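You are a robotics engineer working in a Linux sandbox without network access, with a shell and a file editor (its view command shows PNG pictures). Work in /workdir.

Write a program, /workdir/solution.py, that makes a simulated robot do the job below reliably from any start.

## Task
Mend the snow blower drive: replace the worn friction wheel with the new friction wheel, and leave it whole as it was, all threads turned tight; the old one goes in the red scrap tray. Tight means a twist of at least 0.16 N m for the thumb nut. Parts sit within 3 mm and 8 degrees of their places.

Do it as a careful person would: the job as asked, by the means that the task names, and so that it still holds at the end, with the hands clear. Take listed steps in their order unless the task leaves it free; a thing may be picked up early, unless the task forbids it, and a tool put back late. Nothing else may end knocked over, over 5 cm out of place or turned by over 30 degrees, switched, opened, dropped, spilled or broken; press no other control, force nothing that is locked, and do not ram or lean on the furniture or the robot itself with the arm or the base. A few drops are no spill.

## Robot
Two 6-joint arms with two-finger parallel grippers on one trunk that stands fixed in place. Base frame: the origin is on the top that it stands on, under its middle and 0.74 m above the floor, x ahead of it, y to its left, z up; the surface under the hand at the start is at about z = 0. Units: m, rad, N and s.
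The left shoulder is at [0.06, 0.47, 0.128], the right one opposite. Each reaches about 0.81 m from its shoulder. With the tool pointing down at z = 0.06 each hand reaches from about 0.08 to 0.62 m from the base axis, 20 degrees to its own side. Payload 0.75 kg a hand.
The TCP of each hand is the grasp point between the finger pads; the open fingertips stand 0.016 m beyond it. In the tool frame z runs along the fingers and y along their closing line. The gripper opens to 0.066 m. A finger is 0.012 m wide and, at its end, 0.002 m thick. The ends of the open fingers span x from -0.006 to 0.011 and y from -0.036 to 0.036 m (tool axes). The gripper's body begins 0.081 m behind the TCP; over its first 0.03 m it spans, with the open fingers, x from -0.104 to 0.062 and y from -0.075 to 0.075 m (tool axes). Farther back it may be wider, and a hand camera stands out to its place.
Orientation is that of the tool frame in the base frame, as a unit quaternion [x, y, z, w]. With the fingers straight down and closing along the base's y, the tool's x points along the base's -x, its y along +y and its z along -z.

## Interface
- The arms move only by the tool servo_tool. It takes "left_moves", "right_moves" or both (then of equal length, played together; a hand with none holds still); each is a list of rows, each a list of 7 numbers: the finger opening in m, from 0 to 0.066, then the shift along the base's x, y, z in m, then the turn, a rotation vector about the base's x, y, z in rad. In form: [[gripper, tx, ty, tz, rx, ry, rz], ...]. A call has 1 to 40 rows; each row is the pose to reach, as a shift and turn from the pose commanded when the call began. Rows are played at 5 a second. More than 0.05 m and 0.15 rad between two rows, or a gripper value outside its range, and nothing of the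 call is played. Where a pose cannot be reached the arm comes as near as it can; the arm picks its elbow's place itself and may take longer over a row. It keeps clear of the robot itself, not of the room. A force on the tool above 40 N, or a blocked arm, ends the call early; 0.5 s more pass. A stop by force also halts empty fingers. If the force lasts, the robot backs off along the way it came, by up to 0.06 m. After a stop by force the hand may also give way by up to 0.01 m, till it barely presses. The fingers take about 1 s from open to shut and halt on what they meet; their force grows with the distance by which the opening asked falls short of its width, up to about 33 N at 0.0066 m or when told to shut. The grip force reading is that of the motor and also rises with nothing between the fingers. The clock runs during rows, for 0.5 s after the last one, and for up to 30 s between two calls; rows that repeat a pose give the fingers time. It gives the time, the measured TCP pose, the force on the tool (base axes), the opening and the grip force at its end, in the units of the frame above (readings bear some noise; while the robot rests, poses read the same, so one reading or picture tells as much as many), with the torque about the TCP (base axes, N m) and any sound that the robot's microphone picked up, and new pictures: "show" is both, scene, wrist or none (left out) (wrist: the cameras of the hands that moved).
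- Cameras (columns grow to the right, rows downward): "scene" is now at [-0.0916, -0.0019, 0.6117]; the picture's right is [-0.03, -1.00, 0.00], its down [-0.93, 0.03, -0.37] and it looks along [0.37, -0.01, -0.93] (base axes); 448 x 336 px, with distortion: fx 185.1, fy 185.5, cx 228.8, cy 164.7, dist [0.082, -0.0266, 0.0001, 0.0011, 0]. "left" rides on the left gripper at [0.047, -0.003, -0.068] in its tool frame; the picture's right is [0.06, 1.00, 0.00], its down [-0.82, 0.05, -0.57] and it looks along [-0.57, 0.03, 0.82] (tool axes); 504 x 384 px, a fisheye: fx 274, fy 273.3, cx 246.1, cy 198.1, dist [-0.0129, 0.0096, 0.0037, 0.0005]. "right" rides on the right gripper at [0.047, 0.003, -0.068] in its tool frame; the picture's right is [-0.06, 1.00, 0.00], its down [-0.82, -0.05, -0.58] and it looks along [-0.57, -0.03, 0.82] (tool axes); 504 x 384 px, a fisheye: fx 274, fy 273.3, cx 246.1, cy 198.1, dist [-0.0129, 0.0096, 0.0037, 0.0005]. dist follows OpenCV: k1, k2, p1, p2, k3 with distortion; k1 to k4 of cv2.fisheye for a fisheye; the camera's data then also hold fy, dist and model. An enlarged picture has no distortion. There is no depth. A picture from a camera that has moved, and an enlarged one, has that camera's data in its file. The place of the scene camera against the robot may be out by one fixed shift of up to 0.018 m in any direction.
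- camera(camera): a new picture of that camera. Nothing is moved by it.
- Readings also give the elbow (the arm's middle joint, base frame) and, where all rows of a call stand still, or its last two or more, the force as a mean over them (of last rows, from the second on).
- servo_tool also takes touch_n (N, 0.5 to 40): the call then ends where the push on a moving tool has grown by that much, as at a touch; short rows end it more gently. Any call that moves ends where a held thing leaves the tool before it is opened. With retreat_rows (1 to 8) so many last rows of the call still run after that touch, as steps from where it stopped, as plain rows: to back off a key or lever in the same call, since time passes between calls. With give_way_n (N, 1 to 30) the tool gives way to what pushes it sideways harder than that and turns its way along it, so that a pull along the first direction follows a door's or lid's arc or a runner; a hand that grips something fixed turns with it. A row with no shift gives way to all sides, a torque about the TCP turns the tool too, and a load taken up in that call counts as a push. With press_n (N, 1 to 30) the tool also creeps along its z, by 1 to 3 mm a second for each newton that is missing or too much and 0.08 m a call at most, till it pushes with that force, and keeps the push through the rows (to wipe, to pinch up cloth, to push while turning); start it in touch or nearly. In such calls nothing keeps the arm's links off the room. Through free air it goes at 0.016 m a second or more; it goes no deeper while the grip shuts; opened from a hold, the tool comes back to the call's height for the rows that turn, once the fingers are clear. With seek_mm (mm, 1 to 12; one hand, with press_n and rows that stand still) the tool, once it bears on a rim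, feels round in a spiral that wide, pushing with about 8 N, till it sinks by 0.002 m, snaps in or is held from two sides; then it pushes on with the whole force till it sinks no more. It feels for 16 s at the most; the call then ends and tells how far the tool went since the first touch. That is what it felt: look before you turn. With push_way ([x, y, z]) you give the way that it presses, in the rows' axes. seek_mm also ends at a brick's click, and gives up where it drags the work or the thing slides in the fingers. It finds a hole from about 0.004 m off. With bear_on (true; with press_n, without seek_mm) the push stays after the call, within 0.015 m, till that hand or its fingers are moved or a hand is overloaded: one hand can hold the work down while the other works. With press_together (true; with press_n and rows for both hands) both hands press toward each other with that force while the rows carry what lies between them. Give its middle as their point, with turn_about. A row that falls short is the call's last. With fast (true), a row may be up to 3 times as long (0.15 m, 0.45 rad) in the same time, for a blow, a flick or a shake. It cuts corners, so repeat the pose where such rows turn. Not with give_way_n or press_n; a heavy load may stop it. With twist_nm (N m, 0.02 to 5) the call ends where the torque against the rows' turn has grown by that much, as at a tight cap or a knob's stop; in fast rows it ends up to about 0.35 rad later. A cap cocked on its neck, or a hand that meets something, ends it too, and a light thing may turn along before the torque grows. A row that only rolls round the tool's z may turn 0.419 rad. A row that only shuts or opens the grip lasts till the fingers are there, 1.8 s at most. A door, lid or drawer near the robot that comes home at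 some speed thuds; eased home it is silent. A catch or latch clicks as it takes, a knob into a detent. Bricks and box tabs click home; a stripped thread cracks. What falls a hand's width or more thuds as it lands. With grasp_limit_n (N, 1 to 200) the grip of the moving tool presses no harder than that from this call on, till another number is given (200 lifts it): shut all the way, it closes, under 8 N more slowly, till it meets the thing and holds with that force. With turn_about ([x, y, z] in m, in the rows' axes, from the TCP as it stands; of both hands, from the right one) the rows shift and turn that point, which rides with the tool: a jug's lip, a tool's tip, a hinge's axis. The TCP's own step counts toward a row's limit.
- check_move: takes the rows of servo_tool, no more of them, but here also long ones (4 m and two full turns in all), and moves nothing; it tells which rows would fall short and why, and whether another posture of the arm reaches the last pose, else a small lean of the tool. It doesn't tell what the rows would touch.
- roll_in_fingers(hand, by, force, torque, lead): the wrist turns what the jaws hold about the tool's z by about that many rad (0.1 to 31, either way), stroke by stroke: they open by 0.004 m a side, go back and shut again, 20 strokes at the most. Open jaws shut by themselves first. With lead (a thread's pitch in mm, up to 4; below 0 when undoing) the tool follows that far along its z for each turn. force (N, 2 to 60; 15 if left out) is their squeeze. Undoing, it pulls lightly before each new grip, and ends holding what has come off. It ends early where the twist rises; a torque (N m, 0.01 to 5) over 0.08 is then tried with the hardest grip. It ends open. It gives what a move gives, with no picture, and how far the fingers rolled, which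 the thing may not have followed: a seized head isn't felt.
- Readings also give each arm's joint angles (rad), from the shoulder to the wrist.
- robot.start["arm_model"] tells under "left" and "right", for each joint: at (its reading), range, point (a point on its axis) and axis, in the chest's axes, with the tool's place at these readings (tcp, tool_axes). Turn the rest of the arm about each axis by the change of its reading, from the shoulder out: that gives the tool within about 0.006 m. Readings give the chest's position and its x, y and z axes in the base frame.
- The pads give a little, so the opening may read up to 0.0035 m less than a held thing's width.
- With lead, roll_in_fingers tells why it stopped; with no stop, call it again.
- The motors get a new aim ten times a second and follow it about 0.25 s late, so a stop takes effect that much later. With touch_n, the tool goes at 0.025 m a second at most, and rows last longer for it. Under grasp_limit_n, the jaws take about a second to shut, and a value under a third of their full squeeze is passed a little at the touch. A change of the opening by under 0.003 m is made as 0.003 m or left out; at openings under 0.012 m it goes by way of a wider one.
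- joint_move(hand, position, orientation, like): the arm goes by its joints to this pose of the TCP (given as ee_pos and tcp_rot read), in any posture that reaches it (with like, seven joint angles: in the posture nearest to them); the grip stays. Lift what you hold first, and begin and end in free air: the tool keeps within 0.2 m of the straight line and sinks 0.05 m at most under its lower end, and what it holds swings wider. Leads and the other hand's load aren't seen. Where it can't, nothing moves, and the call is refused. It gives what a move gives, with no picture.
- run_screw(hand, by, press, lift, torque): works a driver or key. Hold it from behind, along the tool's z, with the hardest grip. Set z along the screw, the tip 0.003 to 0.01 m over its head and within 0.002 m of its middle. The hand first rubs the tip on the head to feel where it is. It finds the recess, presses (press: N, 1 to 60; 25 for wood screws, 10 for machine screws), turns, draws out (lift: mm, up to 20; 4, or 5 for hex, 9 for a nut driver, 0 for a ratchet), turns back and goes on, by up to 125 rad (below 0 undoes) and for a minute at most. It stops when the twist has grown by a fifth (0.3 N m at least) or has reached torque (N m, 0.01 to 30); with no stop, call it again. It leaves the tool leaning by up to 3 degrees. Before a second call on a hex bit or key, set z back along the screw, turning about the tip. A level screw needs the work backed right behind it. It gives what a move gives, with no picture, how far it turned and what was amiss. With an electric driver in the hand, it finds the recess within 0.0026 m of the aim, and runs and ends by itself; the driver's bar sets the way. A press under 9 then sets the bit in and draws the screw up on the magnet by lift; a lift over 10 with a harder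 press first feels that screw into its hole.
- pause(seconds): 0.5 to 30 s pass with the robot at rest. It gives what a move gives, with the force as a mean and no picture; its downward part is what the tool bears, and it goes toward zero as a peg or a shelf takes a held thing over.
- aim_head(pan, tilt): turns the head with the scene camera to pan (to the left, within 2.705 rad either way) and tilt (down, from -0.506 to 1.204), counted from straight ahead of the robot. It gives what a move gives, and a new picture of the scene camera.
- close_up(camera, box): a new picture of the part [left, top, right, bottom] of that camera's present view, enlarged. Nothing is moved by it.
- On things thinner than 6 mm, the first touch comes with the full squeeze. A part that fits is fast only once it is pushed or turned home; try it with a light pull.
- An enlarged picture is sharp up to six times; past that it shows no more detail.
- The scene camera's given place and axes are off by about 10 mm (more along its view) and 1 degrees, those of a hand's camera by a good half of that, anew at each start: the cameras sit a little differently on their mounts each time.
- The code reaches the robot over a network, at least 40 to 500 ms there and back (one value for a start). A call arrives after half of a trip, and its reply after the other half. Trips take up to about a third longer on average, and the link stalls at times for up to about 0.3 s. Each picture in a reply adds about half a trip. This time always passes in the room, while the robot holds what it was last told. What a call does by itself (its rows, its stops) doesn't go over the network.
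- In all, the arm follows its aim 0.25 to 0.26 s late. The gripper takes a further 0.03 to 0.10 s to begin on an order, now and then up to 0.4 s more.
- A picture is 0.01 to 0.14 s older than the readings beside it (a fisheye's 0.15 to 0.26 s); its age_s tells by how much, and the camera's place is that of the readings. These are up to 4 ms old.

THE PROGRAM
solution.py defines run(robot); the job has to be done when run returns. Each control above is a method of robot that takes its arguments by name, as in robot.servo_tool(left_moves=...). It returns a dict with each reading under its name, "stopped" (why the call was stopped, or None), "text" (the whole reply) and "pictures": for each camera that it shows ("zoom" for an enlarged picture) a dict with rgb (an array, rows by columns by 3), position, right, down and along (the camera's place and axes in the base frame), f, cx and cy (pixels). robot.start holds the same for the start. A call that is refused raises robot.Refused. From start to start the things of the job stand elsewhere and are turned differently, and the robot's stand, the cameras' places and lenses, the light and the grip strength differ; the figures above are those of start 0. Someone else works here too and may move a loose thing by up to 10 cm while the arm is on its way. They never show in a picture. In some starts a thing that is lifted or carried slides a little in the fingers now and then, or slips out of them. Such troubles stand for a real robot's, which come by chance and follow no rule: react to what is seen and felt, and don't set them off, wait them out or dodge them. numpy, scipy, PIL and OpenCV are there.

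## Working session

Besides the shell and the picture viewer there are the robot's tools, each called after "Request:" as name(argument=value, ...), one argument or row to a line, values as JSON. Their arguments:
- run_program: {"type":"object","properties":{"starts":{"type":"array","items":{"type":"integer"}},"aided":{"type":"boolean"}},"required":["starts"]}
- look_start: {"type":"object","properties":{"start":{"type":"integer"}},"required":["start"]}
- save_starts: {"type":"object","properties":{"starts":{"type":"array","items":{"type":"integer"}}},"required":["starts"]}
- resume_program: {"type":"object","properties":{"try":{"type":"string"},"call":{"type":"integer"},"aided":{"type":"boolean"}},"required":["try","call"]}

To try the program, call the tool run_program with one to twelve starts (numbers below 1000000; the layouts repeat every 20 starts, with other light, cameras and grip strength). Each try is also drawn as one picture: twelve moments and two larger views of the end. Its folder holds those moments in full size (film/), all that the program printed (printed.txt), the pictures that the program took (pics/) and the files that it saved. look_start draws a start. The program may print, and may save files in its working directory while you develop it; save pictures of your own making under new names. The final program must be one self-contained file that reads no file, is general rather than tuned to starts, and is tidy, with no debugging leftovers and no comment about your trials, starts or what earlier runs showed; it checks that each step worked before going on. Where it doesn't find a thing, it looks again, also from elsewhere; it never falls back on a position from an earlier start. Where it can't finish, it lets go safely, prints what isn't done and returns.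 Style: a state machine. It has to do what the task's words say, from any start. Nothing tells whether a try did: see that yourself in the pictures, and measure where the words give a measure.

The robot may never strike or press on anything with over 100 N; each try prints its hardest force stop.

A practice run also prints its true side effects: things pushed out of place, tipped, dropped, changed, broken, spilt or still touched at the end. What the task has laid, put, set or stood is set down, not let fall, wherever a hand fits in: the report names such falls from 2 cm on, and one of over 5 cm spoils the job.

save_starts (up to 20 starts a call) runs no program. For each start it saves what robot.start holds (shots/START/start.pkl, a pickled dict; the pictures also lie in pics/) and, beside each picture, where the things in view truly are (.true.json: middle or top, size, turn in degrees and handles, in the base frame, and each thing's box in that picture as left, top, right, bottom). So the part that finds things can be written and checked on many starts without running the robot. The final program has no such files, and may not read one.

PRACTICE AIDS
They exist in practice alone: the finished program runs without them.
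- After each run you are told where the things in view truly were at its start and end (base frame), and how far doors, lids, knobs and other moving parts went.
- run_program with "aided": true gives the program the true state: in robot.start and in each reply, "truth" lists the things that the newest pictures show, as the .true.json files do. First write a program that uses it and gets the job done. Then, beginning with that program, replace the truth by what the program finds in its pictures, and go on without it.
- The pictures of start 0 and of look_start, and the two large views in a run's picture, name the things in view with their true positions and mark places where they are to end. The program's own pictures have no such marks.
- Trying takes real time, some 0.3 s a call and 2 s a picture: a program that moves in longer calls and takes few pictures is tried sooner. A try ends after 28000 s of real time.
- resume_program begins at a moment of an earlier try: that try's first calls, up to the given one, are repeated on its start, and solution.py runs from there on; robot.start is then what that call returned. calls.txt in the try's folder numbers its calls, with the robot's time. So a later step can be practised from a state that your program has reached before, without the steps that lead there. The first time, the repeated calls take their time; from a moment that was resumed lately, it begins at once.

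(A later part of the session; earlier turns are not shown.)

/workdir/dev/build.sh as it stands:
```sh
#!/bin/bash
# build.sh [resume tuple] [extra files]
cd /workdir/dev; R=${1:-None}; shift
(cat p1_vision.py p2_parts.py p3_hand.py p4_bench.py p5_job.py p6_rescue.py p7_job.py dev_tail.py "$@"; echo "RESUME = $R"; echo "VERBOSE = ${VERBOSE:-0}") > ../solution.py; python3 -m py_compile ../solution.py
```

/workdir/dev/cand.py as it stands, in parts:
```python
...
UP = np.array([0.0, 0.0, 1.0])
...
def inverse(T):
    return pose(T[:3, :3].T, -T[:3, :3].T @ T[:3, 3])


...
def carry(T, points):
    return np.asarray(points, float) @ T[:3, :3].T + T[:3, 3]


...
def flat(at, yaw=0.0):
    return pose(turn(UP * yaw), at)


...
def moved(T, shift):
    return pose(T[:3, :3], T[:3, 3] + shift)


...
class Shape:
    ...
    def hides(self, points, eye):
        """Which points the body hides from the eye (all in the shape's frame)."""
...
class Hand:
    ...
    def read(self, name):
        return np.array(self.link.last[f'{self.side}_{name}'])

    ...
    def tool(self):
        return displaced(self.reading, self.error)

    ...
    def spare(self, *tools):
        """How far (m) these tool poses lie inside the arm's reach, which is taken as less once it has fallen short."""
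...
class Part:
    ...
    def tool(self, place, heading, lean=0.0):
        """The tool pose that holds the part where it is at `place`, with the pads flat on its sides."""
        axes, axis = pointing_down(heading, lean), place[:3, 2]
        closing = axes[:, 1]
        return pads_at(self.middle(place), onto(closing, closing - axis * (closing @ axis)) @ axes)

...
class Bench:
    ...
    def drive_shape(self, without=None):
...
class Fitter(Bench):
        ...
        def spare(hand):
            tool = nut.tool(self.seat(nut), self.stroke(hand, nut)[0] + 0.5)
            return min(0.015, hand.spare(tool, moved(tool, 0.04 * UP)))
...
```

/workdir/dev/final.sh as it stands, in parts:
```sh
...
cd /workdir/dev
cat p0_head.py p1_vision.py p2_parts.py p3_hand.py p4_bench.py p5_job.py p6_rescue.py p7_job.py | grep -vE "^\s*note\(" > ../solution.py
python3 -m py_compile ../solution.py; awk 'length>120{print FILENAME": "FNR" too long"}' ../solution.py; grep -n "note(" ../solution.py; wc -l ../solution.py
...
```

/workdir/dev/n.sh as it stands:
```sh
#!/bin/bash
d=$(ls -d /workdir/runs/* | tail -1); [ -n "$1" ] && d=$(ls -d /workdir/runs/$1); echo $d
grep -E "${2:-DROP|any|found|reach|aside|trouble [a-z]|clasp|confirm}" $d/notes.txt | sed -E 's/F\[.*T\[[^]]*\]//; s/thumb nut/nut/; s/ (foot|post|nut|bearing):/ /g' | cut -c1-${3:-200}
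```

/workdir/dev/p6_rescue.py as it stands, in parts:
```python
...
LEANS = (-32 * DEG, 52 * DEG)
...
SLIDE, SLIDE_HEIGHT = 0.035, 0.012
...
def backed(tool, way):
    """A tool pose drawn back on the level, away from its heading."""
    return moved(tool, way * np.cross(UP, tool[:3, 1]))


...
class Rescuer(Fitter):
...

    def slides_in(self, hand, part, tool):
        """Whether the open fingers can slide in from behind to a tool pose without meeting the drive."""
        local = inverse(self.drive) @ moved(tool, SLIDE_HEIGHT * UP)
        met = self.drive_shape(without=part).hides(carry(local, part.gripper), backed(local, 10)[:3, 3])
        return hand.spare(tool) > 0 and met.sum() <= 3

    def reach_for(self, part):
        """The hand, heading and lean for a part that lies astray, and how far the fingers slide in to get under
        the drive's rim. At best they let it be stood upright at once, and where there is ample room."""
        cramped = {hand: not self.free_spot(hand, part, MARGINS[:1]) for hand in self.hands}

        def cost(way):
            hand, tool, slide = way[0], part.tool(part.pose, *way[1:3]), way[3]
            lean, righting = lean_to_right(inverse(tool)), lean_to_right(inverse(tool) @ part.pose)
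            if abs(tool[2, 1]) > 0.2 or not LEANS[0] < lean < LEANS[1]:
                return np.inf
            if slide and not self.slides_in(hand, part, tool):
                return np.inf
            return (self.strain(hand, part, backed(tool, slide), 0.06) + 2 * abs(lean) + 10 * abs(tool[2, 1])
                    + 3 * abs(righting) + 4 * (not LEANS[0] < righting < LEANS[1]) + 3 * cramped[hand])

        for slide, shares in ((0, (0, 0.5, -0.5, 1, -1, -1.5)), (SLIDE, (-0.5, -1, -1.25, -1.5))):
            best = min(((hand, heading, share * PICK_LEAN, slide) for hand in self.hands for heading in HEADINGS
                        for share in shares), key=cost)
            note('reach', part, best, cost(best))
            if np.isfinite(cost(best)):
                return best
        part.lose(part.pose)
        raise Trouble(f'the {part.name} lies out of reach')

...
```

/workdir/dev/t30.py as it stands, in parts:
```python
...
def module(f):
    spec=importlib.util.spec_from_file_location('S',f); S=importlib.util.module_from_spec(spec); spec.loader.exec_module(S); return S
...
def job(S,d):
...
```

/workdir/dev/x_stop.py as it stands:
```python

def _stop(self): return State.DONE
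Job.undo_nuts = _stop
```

```bash
cd /workdir/dev && ./n.sh "" "any|found|reach|aside|trouble [a-z]|clasp|lower|release|go " 190 | head -50
```

```text
/workdir/runs/067_start301
47 any r 0.18 0.10 x[-4.2,-0.2,-0.2,-2.5,-0.2,0.0] n50 mid[279.8,-1.9,131.8] tilt2 dir95 [([0.272, -0.064, 0.012], -45.0, 19)]
47 any none
47 any r 0.90 0.91 x[2.1,2.0,-1.6,1.5,-0.2,-0.0] n21 mid[266.1,-66.3,5.4] tilt2 dir-97 [([0.272, -0.064, 0.012], -45.0, 19)]
49 any r 0.97 0.90 x[-0.2,1.8,-6.8,0.4,0.4,-0.0] n33 mid[264.0,-64.4,8.7] tilt25 dir-41 [([0.272, -0.064, 0.012], -45.0, 19)]
49 found bearing astray [264.0,-64.4,8.7] tilt 25 raised 0.0 [([0.272, -0.064, 0.012], -45.0, 19)]
50 reach bearing right hd -180 lean -0 slide 0.000 cost inf
50 reach bearing right hd -180 lean 15 slide 0.035 cost inf
50 trouble the bearing lies out of reach
53 any r 0.20 0.12 x[-3.9,-0.4,2.0,-0.4,0.3,-0.0] n50 mid[280.0,-2.1,134.0] tilt0 dir53 [([0.272, -0.064, 0.012], -45.0, 19)]
53 any none
53 any r 0.82 0.89 x[1.7,1.9,-0.7,0.9,0.2,-0.0] n22 mid[265.9,-66.1,6.3] tilt1 dir-78 [([0.272, -0.064, 0.012], -45.0, 19)]
55 any r 0.94 0.89 x[0.8,0.3,-4.9,1.3,-7.5,-0.0] n31 mid[266.5,-65.6,15.1] tilt38 dir-82 [([0.272, -0.064, 0.012], -45.0, 19)]
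55 found bearing astray [266.5,-65.6,15.1] tilt 38 raised 0.0 [([0.272, -0.064, 0.012], -45.0, 19)]
56 reach bearing right hd -180 lean -0 slide 0.000 cost inf
56 reach bearing right hd 90 lean 37 slide 0.035 cost 2.8
60 any r 0.84 0.71 x[-0.8,-0.5,-4.8,1.3,-8.8,0.0] n50 mid[270.6,-69.1,11.7] tilt29 dir-85 [([0.272, -0.064, 0.012], -45.0, 19)]
62 any r 1.00 1.00 x[-1.7,1.1,-1.3,0.2,-11.2,0.0] n50 mid[269.3,-68.9,11.5] tilt18 dir-89 [([0.272, -0.064, 0.012], -45.0, 19)]
75 lower [2.7,-4.2] [9.6,-0.5,0.0,-0.3]   w56.6 row 3 (right hand): TOUCH 
76 lower [4.6,-1.8] [5.4,-0.1,-0.0,-0.6]   w56.6  
77 lower [4.6,-1.4] [0.9,0.0,-0.1,-0.5]   w56.6  
78 clasp bearing [274.6,-74.1,18.7]  w39.0   [([0.279, -0.065, 0.011], -48.0, 15)]
80 aside bearing [295.0,-175.0,7.0] hd 50 lean 20 cost 0.1
85 lower [0.4,-0.2] [34.0,0.3,-0.1,-0.1] u3.5  w39.0 row 14 (right hand): TOUCH 
86 lower [0.9,0.9] [34.2,0.5,-0.2,-0.2] u3.7  w39.0 row 3 (right hand): TOUCH 
88 release bearing [292.0,-174.6,19.1]  w57.1   [([0.299, -0.171, 0.006], -91.0, 0)]
93 any r 1.00 1.00 x[0.8,1.6,-0.2,-0.1,-0.6,-0.0] n50 mid[294.3,-172.2,6.8] tilt1 dir167 [([0.299, -0.171, 0.006], -91.0, 0)]
93 found bearing lying [294.3,-172.2,6.8] tilt 1 raised 0.0 [([0.299, -0.171, 0.006], -91.0, 0)]
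```

```bash
cd /workdir/dev && python3 - <<'E'
s=open('p6_rescue.py').read()
s=s.replace("if abs(tool[2, 1]) > 0.2 or not LEANS[0]","if abs(tool[2, 1]) > (0.4 if slide else 0.2) or not LEANS[0]")
open('p6_rescue.py','w').write(s)
E
./final.sh >/dev/null; cp ../solution.py cand.py; cat > t35.py <<'E'
import sys, glob, time, numpy as np
from t30 import module, job
S=module(sys.argv[1])
for n in (141,143,146,148,149):
    j=job(S,glob.glob('/workdir/runs/05[89]_start%d'%n)[0])
    for r in (0.06,0.07,0.085):
        out=[]
        for az in range(0,360,45):
            p=j.bearing; p.state='astray'; a=az*S.DEG; p.pose=S.flat(j.drive[:3,3]+r*np.array([np.cos(a),np.sin(a),0])); t=time.time()
            try: h,hd,l,sl=j.reach_for(p); out.append('%s%4.0f/%3.0f%s'%(h.side[0],hd/S.DEG,l/S.DEG,'s' if sl else ' '))
            except S.Trouble: out.append('   ---    ')
        print(n,j.drive[:2,3].round(2),r,' '.join(out),'%.1fs'%(time.time()-t),flush=True)
E
(python3 t35.py cand.py > t35.out 2>&1 &); ./build.sh None
```

```text
(no output)
```

Request:
run_program(
  starts=[312,313,314,315,316,317,318,319,320,321,322,323],
  aided=true,
)

```text
start 312: the program ran to its end; ended at 1491 s after 862 calls; force stops 0; side effects: none; picture: runs/068_start312/film.png
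truly, at the start (base frame, m): new friction wheel middle [0.222, -0.208, 0.012], turned 115.0 degrees; clamp plate middle [0.34, -0.05, 0.061], turned -90.0 degrees; thumb nut middle [0.39, -0.05, 0.073], turned -90.0 degrees; thumb nut middle [0.315, -0.007, 0.073], turned -90.0 degrees; thumb nut middle [0.315, -0.093, 0.073], turned -90.0 degrees; ball bearing middle [0.34, -0.05, 0.111], turned -90.0 degrees; worn friction wheel middle [0.34, -0.05, 0.062], turned -90.0 degrees; scrap top [0.33, 0.22, 0.004], turned -90.0 degrees; red scrap tray middle [0.33, 0.22, 0.013], turned -90.0 degrees; leaflet middle [0.585, 0.123, 0.133], turned -97.0 degrees
truly, at the end (base frame, m): new friction wheel middle [0.34, -0.051, 0.062], turned 150.0 degrees; clamp plate middle [0.34, -0.051, 0.061], turned -90.0 degrees; thumb nut middle [0.39, -0.05, 0.073], turned -81.0 degrees; thumb nut middle [0.315, -0.007, 0.073], turned -170.0 degrees; thumb nut middle [0.315, -0.093, 0.073], turned -97.0 degrees; ball bearing middle [0.34, -0.05, 0.111], turned -90.0 degrees; worn friction wheel middle [0.33, 0.218, 0.016], turned -71.0 degrees; scrap top [0.33, 0.22, 0.004], turned -90.0 degrees; red scrap tray middle [0.33, 0.22, 0.013], turned -90.0 degrees
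The new friction wheel is on, the drive is whole and tight, and the worn wheel is in the scrap tray.

start 313: the program ran to its end; ended at 1553 s after 879 calls; force stops 0; side effects: none; picture: runs/068_start313/film.png
truly, at the start (base frame, m): new friction wheel middle [0.235, -0.223, 0.012], turned -36.0 degrees; clamp plate middle [0.29, 0.05, 0.061], turned -90.0 degrees; thumb nut middle [0.34, 0.05, 0.073], turned -90.0 degrees; thumb nut middle [0.265, 0.093, 0.073], turned -90.0 degrees; thumb nut middle [0.265, 0.007, 0.073], turned -90.0 degrees; ball bearing middle [0.29, 0.05, 0.111], turned -90.0 degrees; worn friction wheel middle [0.29, 0.05, 0.062], turned -90.0 degrees; scrap top [0.28, 0.32, 0.004], turned -90.0 degrees; red scrap tray middle [0.28, 0.32, 0.013], turned -90.0 degrees; leaflet middle [0.532, 0.342, 0.133], turned -80.0 degrees
truly, at the end (base frame, m): new friction wheel middle [0.29, 0.05, 0.062], turned 150.0 degrees; clamp plate middle [0.29, 0.05, 0.061], turned -90.0 degrees; thumb nut middle [0.34, 0.05, 0.073], turned -4.0 degrees; thumb nut middle [0.265, 0.093, 0.073], turned -130.0 degrees; thumb nut middle [0.265, 0.007, 0.073], turned -118.0 degrees; ball bearing middle [0.29, 0.05, 0.111], turned -88.0 degrees; worn friction wheel middle [0.279, 0.317, 0.016], turned -101.0 degrees; scrap top [0.28, 0.32, 0.004], turned -90.0 degrees; red scrap tray middle [0.28, 0.32, 0.013], turned -90.0 degrees; leaflet middle [0.532, 0.342, 0.133], turned -80.0 degrees
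The new friction wheel is on, the drive is whole and tight, and the worn wheel is in the scrap tray.

start 314: the program ran to its end; ended at 1713 s after 890 calls; force stops 0; side effects: none; picture: runs/068_start314/film.png
truly, at the start (base frame, m): new friction wheel middle [0.279, -0.272, 0.012], turned -32.0 degrees; clamp plate middle [0.29, -0.05, 0.061], turned -90.0 degrees; thumb nut middle [0.34, -0.05, 0.073], turned -90.0 degrees; thumb nut middle [0.265, -0.007, 0.073], turned -90.0 degrees; thumb nut middle [0.265, -0.093, 0.073], turned -90.0 degrees; ball bearing middle [0.29, -0.05, 0.111], turned -90.0 degrees; worn friction wheel middle [0.29, -0.05, 0.062], turned -90.0 degrees; scrap top [0.28, 0.22, 0.004], turned -90.0 degrees; red scrap tray middle [0.28, 0.22, 0.013], turned -90.0 degrees; leaflet middle [0.524, 0.121, 0.133], turned -93.0 degrees
truly, at the end (base frame, m): new friction wheel middle [0.29, -0.051, 0.062], turned 30.0 degrees; clamp plate middle [0.289, -0.05, 0.061], turned -89.0 degrees; thumb nut middle [0.34, -0.05, 0.073], turned -11.0 degrees; thumb nut middle [0.265, -0.007, 0.073], turned -162.0 degrees; thumb nut middle [0.265, -0.093, 0.073], turned -128.0 degrees; ball bearing middle [0.29, -0.05, 0.111], turned -93.0 degrees; worn friction wheel middle [0.279, 0.222, 0.016], turned 30.0 degrees; scrap top [0.28, 0.22, 0.004], turned -90.0 degrees; red scrap tray middle [0.28, 0.22, 0.013], turned -90.0 degrees
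While trying to screw the thumb nuts on tight: the thumb nut has moved.
    499 fetch<place_nut
The new friction wheel is on, the drive is whole and tight, and the worn wheel is in the scrap tray.

start 315: the program ran to its end; ended at 1585 s after 853 calls; force stops 0; side effects: none; picture: runs/068_start315/film.png
truly, at the start (base frame, m): new friction wheel middle [0.137, -0.295, 0.012], turned -136.0 degrees; clamp plate middle [0.29, 0.05, 0.061], turned -90.0 degrees; thumb nut middle [0.34, 0.05, 0.073], turned -90.0 degrees; thumb nut middle [0.265, 0.093, 0.073], turned -90.0 degrees; thumb nut middle [0.265, 0.007, 0.073], turned -90.0 degrees; ball bearing middle [0.29, 0.05, 0.111], turned -90.0 degrees; worn friction wheel middle [0.29, 0.05, 0.062], turned -90.0 degrees; scrap top [0.28, 0.32, 0.004], turned -90.0 degrees; red scrap tray middle [0.28, 0.32, 0.013], turned -90.0 degrees; leaflet middle [0.511, 0.388, 0.133], turned -93.0 degrees
truly, at the end (base frame, m): new friction wheel middle [0.29, 0.049, 0.062], turned 30.0 degrees; clamp plate middle [0.29, 0.049, 0.061], turned -90.0 degrees; thumb nut middle [0.34, 0.05, 0.073], turned 51.0 degrees; thumb nut middle [0.265, 0.093, 0.073], turned -132.0 degrees; thumb nut middle [0.265, 0.007, 0.073], turned -102.0 degrees; ball bearing middle [0.29, 0.05, 0.111], turned -89.0 degrees; worn friction wheel middle [0.28, 0.321, 0.016], turned -49.0 degrees; scrap top [0.28, 0.32, 0.004], turned -90.0 degrees; leaflet middle [0.511, 0.388, 0.133], turned -93.0 degrees; red scrap tray middle [0.28, 0.32, 0.013], turned -90.0 degrees
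While trying to pull the bearing off: the bearing slipped out of the fingers.
    51 servo<move<go<travel<set_down<park<take_off
The new friction wheel is on, the drive is whole and tight, and the worn wheel is in the scrap tray.

start 316: the program ran to its end; ended at 1787 s after 864 calls; force stops 0; side effects: none; picture: runs/068_start316/film.png
truly, at the start (base frame, m): new friction wheel middle [0.101, -0.247, 0.012], turned -57.0 degrees; clamp plate middle [0.19, -0.05, 0.061], turned -90.0 degrees; thumb nut middle [0.24, -0.05, 0.073], turned -90.0 degrees; thumb nut middle [0.165, -0.007, 0.073], turned -90.0 degrees; thumb nut middle [0.165, -0.093, 0.073], turned -90.0 degrees; ball bearing middle [0.19, -0.05, 0.111], turned -90.0 degrees; worn friction wheel middle [0.19, -0.05, 0.062], turned -90.0 degrees; scrap top [0.18, 0.22, 0.004], turned -90.0 degrees; red scrap tray middle [0.18, 0.22, 0.013], turned -90.0 degrees; leaflet middle [0.428, 0.287, 0.133], turned -83.0 degrees
truly, at the end (base frame, m): new friction wheel middle [0.19, -0.05, 0.062], turned -90.0 degrees; clamp plate middle [0.19, -0.05, 0.061], turned -91.0 degrees; thumb nut middle [0.24, -0.05, 0.073], turned 111.0 degrees; thumb nut middle [0.165, -0.007, 0.073], turned -37.0 degrees; thumb nut middle [0.165, -0.093, 0.073], turned -116.0 degrees; ball bearing middle [0.19, -0.05, 0.111], turned -90.0 degrees; worn friction wheel middle [0.179, 0.222, 0.016], turned -151.0 degrees; scrap top [0.18, 0.22, 0.004], turned -90.0 degrees; leaflet middle [0.428, 0.287, 0.133], turned -83.0 degrees; red scrap tray middle [0.18, 0.22, 0.013], turned -90.0 degrees
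The new friction wheel is on, the drive is whole and tight, and the worn wheel is in the scrap tray.

start 317: the program ran to its end; ended at 1555 s after 867 calls; force stops 0; side effects: none; picture: runs/068_start317/film.png
truly, at the start (base frame, m): new friction wheel middle [0.209, -0.265, 0.012], turned 104.0 degrees; clamp plate middle [0.19, -0.05, 0.061], turned -90.0 degrees; thumb nut middle [0.24, -0.05, 0.073], turned -90.0 degrees; thumb nut middle [0.165, -0.007, 0.073], turned -90.0 degrees; thumb nut middle [0.165, -0.093, 0.073], turned -90.0 degrees; ball bearing middle [0.19, -0.05, 0.111], turned -90.0 degrees; worn friction wheel middle [0.19, -0.05, 0.062], turned -90.0 degrees; scrap top [0.18, 0.22, 0.004], turned -90.0 degrees; leaflet middle [0.391, 0.236, 0.133], turned -91.0 degrees; red scrap tray middle [0.18, 0.22, 0.013], turned -90.0 degrees
truly, at the end (base frame, m): new friction wheel middle [0.191, -0.05, 0.062], turned -90.0 degrees; clamp plate middle [0.19, -0.05, 0.061], turned -90.0 degrees; thumb nut middle [0.24, -0.05, 0.073], turned -113.0 degrees; thumb nut middle [0.165, -0.007, 0.073], turned -74.0 degrees; thumb nut middle [0.165, -0.093, 0.073], turned -140.0 degrees; ball bearing middle [0.19, -0.05, 0.111], turned -89.0 degrees; worn friction wheel middle [0.174, 0.219, 0.016], turned -62.0 degrees; scrap top [0.18, 0.22, 0.004], turned -90.0 degrees; leaflet middle [0.391, 0.236, 0.133], turned -91.0 degrees; red scrap tray middle [0.18, 0.22, 0.013], turned -90.0 degrees
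While trying to put the new wheel on: the new wheel has moved.
    399 fetch<take<mount_disc
The new friction wheel is on, the drive is whole and tight, and the worn wheel is in the scrap tray.

start 318: the program ran to its end; ended at 1574 s after 855 calls; force stops 0; side effects: none; picture: runs/068_start318/film.png
truly, at the start (base frame, m): new friction wheel middle [0.092, -0.259, 0.012], turned 146.0 degrees; clamp plate middle [0.24, 0.0, 0.061], turned -90.0 degrees; thumb nut middle [0.29, 0.0, 0.073], turned -90.0 degrees; thumb nut middle [0.215, 0.043, 0.073], turned -90.0 degrees; thumb nut middle [0.215, -0.043, 0.073], turned -90.0 degrees; ball bearing middle [0.24, 0.0, 0.111], turned -90.0 degrees; worn friction wheel middle [0.24, 0.0, 0.062], turned -90.0 degrees; scrap top [0.23, 0.27, 0.004], turned -90.0 degrees; red scrap tray middle [0.23, 0.27, 0.013], turned -90.0 degrees; leaflet middle [0.481, 0.314, 0.133], turned -88.0 degrees
truly, at the end (base frame, m): new friction wheel middle [0.24, 0.0, 0.062], turned -90.0 degrees; clamp plate middle [0.24, -0.001, 0.061], turned -90.0 degrees; thumb nut middle [0.29, 0.0, 0.073], turned 45.0 degrees; thumb nut middle [0.215, 0.043, 0.073], turned 58.0 degrees; thumb nut middle [0.215, -0.043, 0.073], turned -95.0 degrees; ball bearing middle [0.24, 0.0, 0.111], turned -91.0 degrees; worn friction wheel middle [0.227, 0.268, 0.016], turned -97.0 degrees; scrap top [0.23, 0.27, 0.004], turned -90.0 degrees; leaflet middle [0.481, 0.314, 0.133], turned -88.0 degrees; red scrap tray middle [0.23, 0.27, 0.013], turned -90.0 degrees
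The new friction wheel is on, the drive is whole and tight, and the worn wheel is in the scrap tray.

start 319: the program ran to its end; ended at 1691 s after 893 calls; force stops 0; side effects: none; picture: runs/068_start319/film.png
truly, at the start (base frame, m): new friction wheel middle [0.095, -0.174, 0.012], turned -64.0 degrees; clamp plate middle [0.24, -0.1, 0.061], turned -90.0 degrees; thumb nut middle [0.29, -0.1, 0.073], turned -90.0 degrees; thumb nut middle [0.215, -0.057, 0.073], turned -90.0 degrees; thumb nut middle [0.215, -0.143, 0.073], turned -90.0 degrees; ball bearing middle [0.24, -0.1, 0.111], turned -90.0 degrees; worn friction wheel middle [0.24, -0.1, 0.062], turned -90.0 degrees; scrap top [0.23, 0.17, 0.004], turned -90.0 degrees; leaflet middle [0.496, 0.142, 0.133], turned -90.0 degrees; red scrap tray middle [0.23, 0.17, 0.013], turned -90.0 degrees
truly, at the end (base frame, m): new friction wheel middle [0.24, -0.101, 0.062], turned 30.0 degrees; clamp plate middle [0.24, -0.101, 0.061], turned -90.0 degrees; thumb nut middle [0.29, -0.1, 0.073], turned -116.0 degrees; thumb nut middle [0.215, -0.057, 0.073], turned 5.0 degrees; thumb nut middle [0.215, -0.143, 0.073], turned -128.0 degrees; ball bearing middle [0.24, -0.1, 0.111], turned -88.0 degrees; worn friction wheel middle [0.23, 0.17, 0.016], turned 109.0 degrees; scrap top [0.23, 0.17, 0.004], turned -90.0 degrees; red scrap tray middle [0.23, 0.17, 0.013], turned -90.0 degrees; leaflet middle [0.496, 0.142, 0.133], turned -90.0 degrees
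While trying to take the thumb nuts off: the thumb nut slipped out of the fingers.
    228 servo<move<go<travel<set_down<park
The new friction wheel is on, the drive is whole and tight, and the worn wheel is in the scrap tray.

start 320: the program ran to its end; ended at 1722 s after 863 calls; force stops 0; side effects: none; picture: runs/068_start320/film.png
truly, at the start (base frame, m): new friction wheel middle [0.067, -0.276, 0.012], turned 172.0 degrees; clamp plate middle [0.29, -0.1, 0.061], turned -90.0 degrees; thumb nut middle [0.34, -0.1, 0.073], turned -90.0 degrees; thumb nut middle [0.265, -0.057, 0.073], turned -90.0 degrees; thumb nut middle [0.265, -0.143, 0.073], turned -90.0 degrees; ball bearing middle [0.29, -0.1, 0.111], turned -90.0 degrees; worn friction wheel middle [0.29, -0.1, 0.062], turned -90.0 degrees; scrap top [0.28, 0.17, 0.004], turned -90.0 degrees; red scrap tray middle [0.28, 0.17, 0.013], turned -90.0 degrees
truly, at the end (base frame, m): new friction wheel middle [0.29, -0.1, 0.062], turned -89.0 degrees; clamp plate middle [0.289, -0.099, 0.061], turned -90.0 degrees; thumb nut middle [0.34, -0.1, 0.073], turned -168.0 degrees; thumb nut middle [0.265, -0.057, 0.073], turned -163.0 degrees; thumb nut middle [0.265, -0.143, 0.073], turned -127.0 degrees; ball bearing middle [0.29, -0.1, 0.111], turned -92.0 degrees; worn friction wheel middle [0.281, 0.169, 0.016], turned -69.0 degrees; scrap top [0.28, 0.17, 0.004], turned -90.0 degrees; red scrap tray middle [0.28, 0.17, 0.013], turned -90.0 degrees
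The new friction wheel is on, the drive is whole and tight, and the worn wheel is in the scrap tray.

start 321: the program ran to its end; ended at 1673 s after 884 calls; force stops 0; side effects: none; picture: runs/068_start321/film.png
truly, at the start (base frame, m): new friction wheel middle [0.189, -0.258, 0.012], turned 61.0 degrees; clamp plate middle [0.29, 0.0, 0.061], turned -90.0 degrees; thumb nut middle [0.34, 0.0, 0.073], turned -90.0 degrees; thumb nut middle [0.265, 0.043, 0.073], turned -90.0 degrees; thumb nut middle [0.265, -0.043, 0.073], turned -90.0 degrees; ball bearing middle [0.29, 0.0, 0.111], turned -90.0 degrees; worn friction wheel middle [0.29, 0.0, 0.062], turned -90.0 degrees; scrap top [0.28, 0.27, 0.004], turned -90.0 degrees; leaflet middle [0.517, 0.139, 0.133], turned -87.0 degrees; red scrap tray middle [0.28, 0.27, 0.013], turned -90.0 degrees
truly, at the end (base frame, m): new friction wheel middle [0.29, 0.0, 0.062], turned 30.0 degrees; clamp plate middle [0.29, 0.001, 0.061], turned -90.0 degrees; thumb nut middle [0.34, 0.0, 0.073], turned -62.0 degrees; thumb nut middle [0.265, 0.043, 0.073], turned -108.0 degrees; thumb nut middle [0.265, -0.043, 0.073], turned -99.0 degrees; ball bearing middle [0.29, 0.0, 0.111], turned -89.0 degrees; worn friction wheel middle [0.278, 0.269, 0.016], turned -121.0 degrees; scrap top [0.28, 0.27, 0.004], turned -90.0 degrees; red scrap tray middle [0.28, 0.27, 0.013], turned -90.0 degrees; leaflet middle [0.517, 0.139, 0.133], turned -87.0 degrees
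The new friction wheel is on, the drive is whole and tight, and the worn wheel is in the scrap tray.

start 322: the program ran to its end; ended at 1461 s after 840 calls; force stops 0; side effects: none; picture: runs/068_start322/film.png
truly, at the start (base frame, m): new friction wheel middle [0.423, -0.23, 0.012], turned -14.0 degrees; clamp plate middle [0.29, -0.05, 0.061], turned -90.0 degrees; thumb nut middle [0.34, -0.05, 0.073], turned -90.0 degrees; thumb nut middle [0.265, -0.007, 0.073], turned -90.0 degrees; thumb nut middle [0.265, -0.093, 0.073], turned -90.0 degrees; ball bearing middle [0.29, -0.05, 0.111], turned -90.0 degrees; worn friction wheel middle [0.29, -0.05, 0.062], turned -90.0 degrees; scrap top [0.28, 0.22, 0.004], turned -90.0 degrees; red scrap tray middle [0.28, 0.22, 0.013], turned -90.0 degrees; leaflet middle [0.522, 0.105, 0.133], turned -82.0 degrees
truly, at the end (base frame, m): new friction wheel middle [0.29, -0.051, 0.062], turned 29.0 degrees; clamp plate middle [0.29, -0.05, 0.061], turned -90.0 degrees; thumb nut middle [0.34, -0.05, 0.073], turned -108.0 degrees; thumb nut middle [0.265, -0.007, 0.073], turned -174.0 degrees; thumb nut middle [0.265, -0.093, 0.073], turned -127.0 degrees; ball bearing middle [0.29, -0.05, 0.111], turned -90.0 degrees; worn friction wheel middle [0.279, 0.219, 0.016], turned -109.0 degrees; scrap top [0.28, 0.22, 0.004], turned -90.0 degrees; red scrap tray middle [0.28, 0.22, 0.013], turned -90.0 degrees
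The new friction wheel is on, the drive is whole and tight, and the worn wheel is in the scrap tray.

start 323: the program ran to its end; ended at 1471 s after 866 calls; force stops 0; side effects: none; picture: runs/068_start323/film.png
truly, at the start (base frame, m): new friction wheel middle [0.183, -0.149, 0.012], turned -76.0 degrees; clamp plate middle [0.34, -0.1, 0.061], turned -90.0 degrees; thumb nut middle [0.39, -0.1, 0.073], turned -90.0 degrees; thumb nut middle [0.315, -0.057, 0.073], turned -90.0 degrees; thumb nut middle [0.315, -0.143, 0.073], turned -90.0 degrees; ball bearing middle [0.34, -0.1, 0.111], turned -90.0 degrees; worn friction wheel middle [0.34, -0.1, 0.062], turned -90.0 degrees; scrap top [0.33, 0.17, 0.004], turned -90.0 degrees; red scrap tray middle [0.33, 0.17, 0.013], turned -90.0 degrees; leaflet middle [0.554, 0.122, 0.133], turned -94.0 degrees
truly, at the end (base frame, m): new friction wheel middle [0.34, -0.101, 0.062], turned 29.0 degrees; clamp plate middle [0.341, -0.1, 0.061], turned -90.0 degrees; thumb nut middle [0.39, -0.1, 0.073], turned 101.0 degrees; thumb nut middle [0.315, -0.057, 0.073], turned -163.0 degrees; thumb nut middle [0.315, -0.143, 0.073], turned -124.0 degrees; ball bearing middle [0.34, -0.1, 0.111], turned -90.0 degrees; worn friction wheel middle [0.324, 0.163, 0.016], turned -84.0 degrees; scrap top [0.33, 0.17, 0.004], turned -90.0 degrees; red scrap tray middle [0.33, 0.17, 0.013], turned -90.0 degrees
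While trying to screw the thumb nuts on tight: the thumb nut has moved.
    487 fetch<place_nut
The new friction wheel is on, the drive is whole and tight, and the worn wheel is in the scrap tray.
```

```bash
cat /workdir/dev/t35.out
```

```text
141 [0.29 0.  ] 0.06 l-150/ 45s l-110/ 37s l -90/ 30s l -50/ 30s    ---     r  50/ 30s r  90/ 30s r 130/ 30s 1.8s
141 [0.29 0.  ] 0.07 r 140/ 45s l-130/ 15s l -90/ 15s l -50/ 15s    ---     r  50/ 15s r  90/ 15s r 130/ 15s 2.5s
141 [0.29 0.  ] 0.085 r 130/ 37s l-130/ 15  l -90/ 15  l -50/ 15     ---     r  50/ 15  r  90/ 15  r 130/ 15  1.3s
143 [ 0.34 -0.1 ] 0.06 r 150/ 45s l-110/ 37s l -90/ 30s l -50/ 30s    ---     r  70/ 45s r  90/ 30s r 130/ 30s 1.7s
143 [ 0.34 -0.1 ] 0.07 r 140/ 45s l-110/ 30s l -90/ 15s l -50/ 15s r   0/ 15s r  90/ 45s r  90/ 15s r 130/ 15s 1.7s
143 [ 0.34 -0.1 ] 0.085 r 170/ 15  l-120/ 45  l -90/ 15  l -50/ 15  r-170/-15  r  40/ 15  r  90/ 15  r -40/-15  1.1s
146 [0.23 0.  ] 0.06 r 150/ 45s l-110/ 37s l -90/ 30s    ---        ---        ---     r  90/ 30s r 130/ 30s 1.8s
146 [0.23 0.  ] 0.07 r 150/ 30s l-100/ 37s l -90/ 15s l -90/ 45s    ---     r  90/ 45s r  90/ 15s r 130/ 15s 2.0s
146 [0.23 0.  ] 0.085 r 170/ 15  l-130/ 15  l -90/ 15  l -90/ 30s    ---     r  70/ 15s r  90/ 15  r 130/ 15  1.3s
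148 [ 0.19 -0.05] 0.06 r 160/ 37s l-110/ 37s l-110/ 37s    ---        ---        ---     r 100/ 37s r 130/ 30s 1.6s
148 [ 0.19 -0.05] 0.07 r 150/ 30s l-100/ 37s l -90/ 15s    ---        ---     r  90/ 45s r  90/ 15s r 130/ 15s 1.7s
148 [ 0.19 -0.05] 0.085 r 170/ 15  r-140/ 15  l -90/ 15     ---        ---     r 100/ 45s r  90/ 15  r 130/ 15  1.1s
149 [0.29 0.05] 0.06 l-160/ 37s l-110/ 37s l -90/ 37s l -40/ 30s    ---     r  50/ 30s r  90/ 30s r 130/ 30s 2.0s
149 [0.29 0.05] 0.07 l-180/ 15s l-130/ 15s l -90/ 15s l -50/ 15s    ---     r  50/ 15s r  90/ 15s r 130/ 15s 2.1s
149 [0.29 0.05] 0.085 l-180/ 15  l-130/ 15  l -90/ 15  l -50/ 15     ---     r  50/ 15  r  90/ 15  r 130/ 15  1.4s
```

```bash
cd /workdir/dev && python3 - <<'E'
s=open('p6_rescue.py').read()
s=s.replace("return hand.spare(tool) > 0 and met.sum() <= 3","return hand.spare(tool) > 0 and not met.any()")
s=s.replace("local = inverse(self.drive) @ moved(tool, SLIDE_HEIGHT * UP)","local = inverse(self.drive) @ moved(backed(tool, -0.002), SLIDE_HEIGHT * UP)")
open('p6_rescue.py','w').write(s)
E
./final.sh >/dev/null; cp ../solution.py cand.py; python3 t35.py cand.py
```

```text
141 [0.29 0.  ] 0.06    ---        ---     l -90/ 45s    ---        ---        ---     r  90/ 45s    ---     1.8s
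141 [0.29 0.  ] 0.07    ---     l-130/ 37s l -90/ 30s    ---        ---        ---     r  90/ 30s r 130/ 37s 1.8s
141 [0.29 0.  ] 0.085 r 140/ 45s l-130/ 15  l -90/ 15  l -50/ 15     ---     r  50/ 15  r  90/ 15  r 130/ 15  1.2s
143 [ 0.34 -0.1 ] 0.06    ---        ---     l -90/ 45s    ---        ---        ---     r  90/ 45s    ---     1.7s
143 [ 0.34 -0.1 ] 0.07    ---     l-120/ 45s l -90/ 30s l -40/ 37s    ---     r  40/ 45s r  90/ 30s r 130/ 37s 1.9s
143 [ 0.34 -0.1 ] 0.085 r 170/ 15  l-120/ 45  l -90/ 15  l -50/ 15  r-170/-15  r  40/ 15  r  90/ 15  r -40/-15  1.2s
146 [0.23 0.  ] 0.06    ---        ---     l -90/ 45s    ---        ---        ---     r  90/ 45s    ---     2.1s
146 [0.23 0.  ] 0.07 r 160/ 45s l-130/ 37s l -90/ 30s    ---        ---        ---     r  90/ 30s r 130/ 37s 2.0s
146 [0.23 0.  ] 0.085 r 170/ 15  l-130/ 15  l -90/ 15     ---        ---        ---     r  90/ 15  r 130/ 15  1.4s
148 [ 0.19 -0.05] 0.06 r-180/ 45s    ---        ---        ---        ---        ---     r  90/ 45s    ---     1.7s
148 [ 0.19 -0.05] 0.07 r 160/ 45s l-130/ 37s l -90/ 30s    ---        ---        ---     r 100/ 37s r 130/ 37s 1.7s
148 [ 0.19 -0.05] 0.085 r 170/ 15  r-140/ 15  l -90/ 15     ---        ---        ---     r  90/ 15  r 130/ 15  1.2s
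149 [0.29 0.05] 0.06    ---        ---     l -90/ 45s    ---        ---        ---     r  90/ 45s    ---     2.2s
149 [0.29 0.05] 0.07    ---     l-130/ 37s l -90/ 30s    ---        ---        ---     r  90/ 30s r 130/ 37s 2.2s
149 [0.29 0.05] 0.085 l-180/ 15  l-130/ 15  l -90/ 15  l -50/ 15     ---     r  50/ 15  r  90/ 15  r 130/ 15  1.5s
```

```bash
cd /workdir/dev && python3 - <<'E'
s=open('p6_rescue.py').read()
old=s[s.index('    def slides_in'):s.index('    def reach_for')]
new='''    def squeeze(self, hand, part, tool):
        """How tight it is for the open fingers to slide in from behind to a tool pose under the drive's rim;
        infinite if they cannot."""
        local = inverse(self.drive) @ moved(backed(tool, -0.002), SLIDE_HEIGHT * UP)
        met = self.drive_shape(without=part).hides(carry(local, part.gripper), backed(local, 10)[:3, 3]).sum()
        return 3 * met if met <= 2 and hand.spare(tool) > 0 else np.inf

'''
s=s.replace(old,new)
s=s.replace('''            if slide and not self.slides_in(hand, part, tool):
                return np.inf
''','')
s=s.replace('''+ 3 * abs(righting) + 4 * (not LEANS[0] < righting < LEANS[1]) + 3 * cramped[hand])''','''+ 3 * abs(righting) + 4 * (not LEANS[0] < righting < LEANS[1]) + 3 * cramped[hand]
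                    + (self.squeeze(hand, part, tool) if slide else 0))''')
open('p6_rescue.py','w').write(s)
E
./final.sh; cp ../solution.py cand.py; python3 t35.py cand.py
```

```text
1935 ../solution.py
unused: ['fit_bearing', 'fit_plate', 'fit_wheel', 'give_up', 'inspect', 'lift_plate', 'pull_bearing', 'push_bearing', 'recover', 'retrieve', 'scrap_wheel', 'screw_nuts', 'survey', 'undo_nuts']
ends {'hand'}
141 [0.29 0.  ] 0.06    ---     l-120/ 45s l -80/ 37s    ---        ---        ---     r  90/ 45s r 120/ 45s 2.3s
141 [0.29 0.  ] 0.07    ---     l-130/ 30s l -90/ 30s l -50/ 30s    ---     r  50/ 30s r  90/ 30s r 130/ 37s 2.4s
141 [0.29 0.  ] 0.085 r 140/ 30s l-130/ 15  l -90/ 15  l -50/ 15     ---     r  50/ 15  r  90/ 15  r 130/ 15  1.2s
143 [ 0.34 -0.1 ] 0.06    ---     l-120/ 45s l -80/ 37s l -40/ 45s    ---     r  30/ 45s r  90/ 45s r 120/ 45s 2.3s
143 [ 0.34 -0.1 ] 0.07 r 150/ 37s l-120/ 30s l -90/ 30s l -40/ 37s r   0/ 15s r  40/ 45s r  90/ 30s r 130/ 37s 2.3s
143 [ 0.34 -0.1 ] 0.085 r 170/ 15  l-120/ 45  l -90/ 15  l -50/ 15  r-170/-15  r  40/ 15  r  90/ 15  r -40/-15  1.2s
146 [0.23 0.  ] 0.06 r 160/ 45s l-120/ 45s l-100/ 37s    ---        ---        ---     r  90/ 45s r 120/ 45s 2.5s
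146 [0.23 0.  ] 0.07 r 150/ 37s l-120/ 37s l -90/ 30s    ---        ---        ---     r  90/ 30s r 130/ 37s 2.5s
146 [0.23 0.  ] 0.085 r 170/ 15  l-130/ 15  l -90/ 15  l -90/ 45s    ---     r  70/ 15s r  90/ 15  r 130/ 15  1.4s
148 [ 0.19 -0.05] 0.06 r 170/ 37s l-120/ 45s l-100/ 37s    ---        ---        ---     r  90/ 45s r 150/ 45s 2.3s
148 [ 0.19 -0.05] 0.07 r 160/ 45s l-110/ 37s l -90/ 30s    ---        ---        ---     r 100/ 37s r 130/ 37s 2.2s
148 [ 0.19 -0.05] 0.085 r 170/ 15  r-140/ 15  l -90/ 15     ---        ---     r  90/ 45s r  90/ 15  r 130/ 15  1.3s
149 [0.29 0.05] 0.06 l-160/ 45s l-120/ 45s l -90/ 45s    ---        ---        ---     r  90/ 45s r 120/ 45s 3.0s
149 [0.29 0.05] 0.07 l-180/ 15s l-130/ 30s l -90/ 30s l -40/ 30s    ---     r  50/ 30s r  90/ 30s r 130/ 37s 3.0s
149 [0.29 0.05] 0.085 l-180/ 15  l-130/ 15  l -90/ 15  l -50/ 15     ---     r  50/ 15  r  90/ 15  r 130/ 15  1.7s
```

```bash
cd /workdir/dev && cp p*.py bak5/ && ./build.sh "(66,301,44)" x_stop.py
```

```text
(no output)
```

Request:
resume_program(
  try="066_start301",
  call=44,
  aided=true,
)

```text
start 301: the program ran to its end; ended at 95 s after 6 calls; force stops 0; side effects: none; picture: runs/069_start301/film.png
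truly, at the start (base frame, m): new friction wheel middle [0.189, -0.258, 0.012], turned 61.0 degrees; clamp plate middle [0.29, 0.0, 0.061], turned -90.0 degrees; thumb nut middle [0.34, 0.0, 0.073], turned -90.0 degrees; thumb nut middle [0.265, 0.043, 0.073], turned -90.0 degrees; thumb nut middle [0.265, -0.043, 0.073], turned -90.0 degrees; ball bearing middle [0.29, 0.0, 0.111], turned -90.0 degrees; worn friction wheel middle [0.29, 0.0, 0.062], turned -90.0 degrees; scrap top [0.28, 0.27, 0.004], turned -90.0 degrees; leaflet middle [0.517, 0.139, 0.133], turned -87.0 degrees; red scrap tray middle [0.28, 0.27, 0.013], turned -90.0 degrees
truly, at the end (base frame, m): new friction wheel middle [0.189, -0.258, 0.012], turned 61.0 degrees; clamp plate middle [0.29, 0.0, 0.061], turned -90.0 degrees; thumb nut middle [0.34, 0.0, 0.073], turned -90.0 degrees; thumb nut middle [0.265, 0.043, 0.073], turned -90.0 degrees; thumb nut middle [0.265, -0.043, 0.073], turned -90.0 degrees; ball bearing middle [0.272, -0.064, 0.012], turned -45.0 degrees; worn friction wheel middle [0.29, 0.0, 0.062], turned -90.0 degrees; scrap top [0.28, 0.27, 0.004], turned -90.0 degrees; leaflet middle [0.517, 0.139, 0.133], turned -87.0 degrees; red scrap tray middle [0.28, 0.27, 0.013], turned -90.0 degrees
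```

```bash
cd /workdir/dev && ./n.sh "" "found|reach|aside|trouble [a-z]|clasp|lower|release|go " 170 | head -30; ./build.sh None
```

```text
/workdir/runs/069_start301
49 found bearing lying [265.2,-66.0,8.5] tilt 7 raised 0.0 [([0.272, -0.064, 0.012], -45.0, 19)]
```

```bash
cd /workdir/dev && ./n.sh 066_start301 "FIT_BEARING" 100 | head -3; ./build.sh "(66,301,796)"
```

```text
/workdir/runs/066_start301
796 state === FIT_BEARING t=1690 wall=650
804 state === FIT_BEARING t=1707 wall=662
```

Request:
resume_program(
  try="066_start301",
  call=796,
  aided=true,
)

```text
start 301: the program ran to its end; ended at 2033 s after 167 calls; force stops 5, the hardest at 44 N; side effects: none; picture: runs/070_start301/film.png
truly, at the start (base frame, m): new friction wheel middle [0.189, -0.258, 0.012], turned 61.0 degrees; clamp plate middle [0.29, 0.0, 0.061], turned -90.0 degrees; thumb nut middle [0.34, 0.0, 0.073], turned -90.0 degrees; thumb nut middle [0.265, 0.043, 0.073], turned -90.0 degrees; thumb nut middle [0.265, -0.043, 0.073], turned -90.0 degrees; ball bearing middle [0.29, 0.0, 0.111], turned -90.0 degrees; worn friction wheel middle [0.29, 0.0, 0.062], turned -90.0 degrees; scrap top [0.28, 0.27, 0.004], turned -90.0 degrees; leaflet middle [0.517, 0.139, 0.133], turned -87.0 degrees; red scrap tray middle [0.28, 0.27, 0.013], turned -90.0 degrees
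truly, at the end (base frame, m): new friction wheel middle [0.289, 0.0, 0.062], turned 30.0 degrees; clamp plate middle [0.289, 0.0, 0.061], turned -90.0 degrees; thumb nut middle [0.325, -0.018, 0.07], turned -38.0 degrees; thumb nut middle [0.323, 0.463, 0.017], turned -23.0 degrees; thumb nut middle [0.265, -0.043, 0.073], turned -110.0 degrees; ball bearing middle [0.29, 0.0, 0.111], turned -26.0 degrees; worn friction wheel middle [0.279, 0.269, 0.016], turned -122.0 degrees; scrap top [0.28, 0.27, 0.004], turned -90.0 degrees; red scrap tray middle [0.28, 0.27, 0.013], turned -90.0 degrees
While trying to pick up a fallen part: the bearing is not where it was.
    803 pick_up
While trying to check the whole: the thumb nut does not sit as it should.
    906 confirm
While trying to pick up a fallen part: the right hand was stopped on its way: stopped in row 5 (right hand): the force on the tool passed its limit at 40 N (the readings are from after the stop); the commanded pose is now the measured one.
    922 go<travel<pick_up
While trying to pick up a fallen part: the right hand was stopped on its way: stopped in row 3 (right hand): the force on the tool passed its limit at 43 N (the readings are from after the stop); the commanded pose is now the measured one.
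    932 go<travel<pick_up
While trying to pick up a fallen part: the right hand was stopped on its way: stopped in row 3 (right hand): the force on the tool passed its limit at 41 N (the readings are from after the stop); the commanded pose is now the measured one.
    940 go<travel<pick_up
While trying to pick up a fallen part: the right hand was stopped on its way: stopped in row 3 (right hand): the force on the tool passed its limit at 44 N (the readings are from after the stop); the commanded pose is now the measured one.
    948 go<travel<pick_up
While trying to pick up a fallen part: the right hand was stopped on its way: stopped in row 3 (right hand): the force on the tool passed its limit at 43 N (the readings are from after the stop); the commanded pose is now the measured one.
    956 go<travel<pick_up
Not done: check the whole.
```

```bash
cd /workdir/dev && ./n.sh "" "any|found|reach|aside|trouble [a-z]|clasp|lower|release|go " 170 | head -24; ./build.sh None
```

```text
/workdir/runs/070_start301
798 reach bearing right hd -180 lean -0 slide 0.000 cost inf
798 reach bearing right hd 80 lean 45 slide 0.035 cost 5.6
803 any r 0.48 0.57 x[-0.6,2.4,3.3,5.8,0.3,-0.0] n50 mid[269.3,-72.8,10.3] tilt6 dir-87 [([0.272, -0.064, 0.012], -45.0, 19)]
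803 trouble the bearing is not where it was
808 any r 0.24 0.14 x[-0.9,1.7,0.0,2.5,-1.0,-0.0] n50 mid[283.0,-0.1,132.0] tilt3 dir-112 [([0.272, -0.064, 0.012], -45.0, 19)]
808 any none
808 any r 0.67 0.73 x[0.8,2.8,-0.3,0.4,-0.1,-0.0] n21 mid[265.4,-65.5,6.7] tilt0 dir-109 [([0.272, -0.064, 0.012], -45.0, 19)]
810 any r 1.00 0.95 x[0.5,0.1,-4.5,1.9,-7.5,0.0] n31 mid[266.4,-65.8,15.5] tilt38 dir-83 [([0.272, -0.064, 0.012], -45.0, 19)]
810 found bearing astray [266.4,-65.8,15.5] tilt 38 raised 0.0 [([0.272, -0.064, 0.012], -45.0, 19)]
811 reach bearing right hd -180 lean -0 slide 0.000 cost inf
811 reach bearing right hd 90 lean 45 slide 0.035 cost 8.3
815 any r 0.82 0.74 x[0.6,1.6,-5.0,2.4,-11.9,-0.0] n50 mid[269.7,-69.9,11.2] tilt26 dir-90 [([0.272, -0.064, 0.012], -45.0, 19)]
817 any r 1.00 1.00 x[-1.8,0.4,-1.5,-1.4,-8.3,0.0] n50 mid[267.8,-69.6,10.7] tilt17 dir-89 [([0.272, -0.064, 0.012], -45.0, 19)]
825 lower [0.4,-0.5] [11.2,0.3,-0.5,0.1]   w57.4 row 5 (right hand): TOUCH 
826 lower [1.5,1.6] [5.1,0.8,-0.6,-0.1]   w57.4  
827 lower [1.6,1.7] [1.8,0.8,-0.7,0.0]   w57.3 row 4 (right hand): TOUCH 
828 clasp bearing [269.4,-73.5,19.0]  w39.0   [([0.276, -0.065, 0.012], -47.0, 18)]
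830 aside bearing [295.0,-180.0,7.0] hd 80 lean 29 cost 0.7
835 lower [-0.1,2.3] [34.1,0.2,0.0,0.5] u3.1  w39.0 row 11 (right hand): TOUCH 
836 lower [0.3,3.0] [34.1,0.2,0.1,0.4] u3.1  w39.0 row 3 (right hand): TOUCH 
838 release bearing [292.0,-180.8,19.9]  w57.0   [([0.297, -0.176, 0.006], -61.0, 0)]
844 any r 1.00 1.00 x[0.7,1.4,0.4,0.4,-0.9,-0.0] n50 mid[292.6,-179.1,7.4] tilt1 dir-155 [([0.297, -0.176, 0.006], -61.0, 0)]
844 found bearing lying [292.6,-179.1,7.4] tilt 1 raised 0.0 [([0.297, -0.176, 0.006], -61.0, 0)]
```

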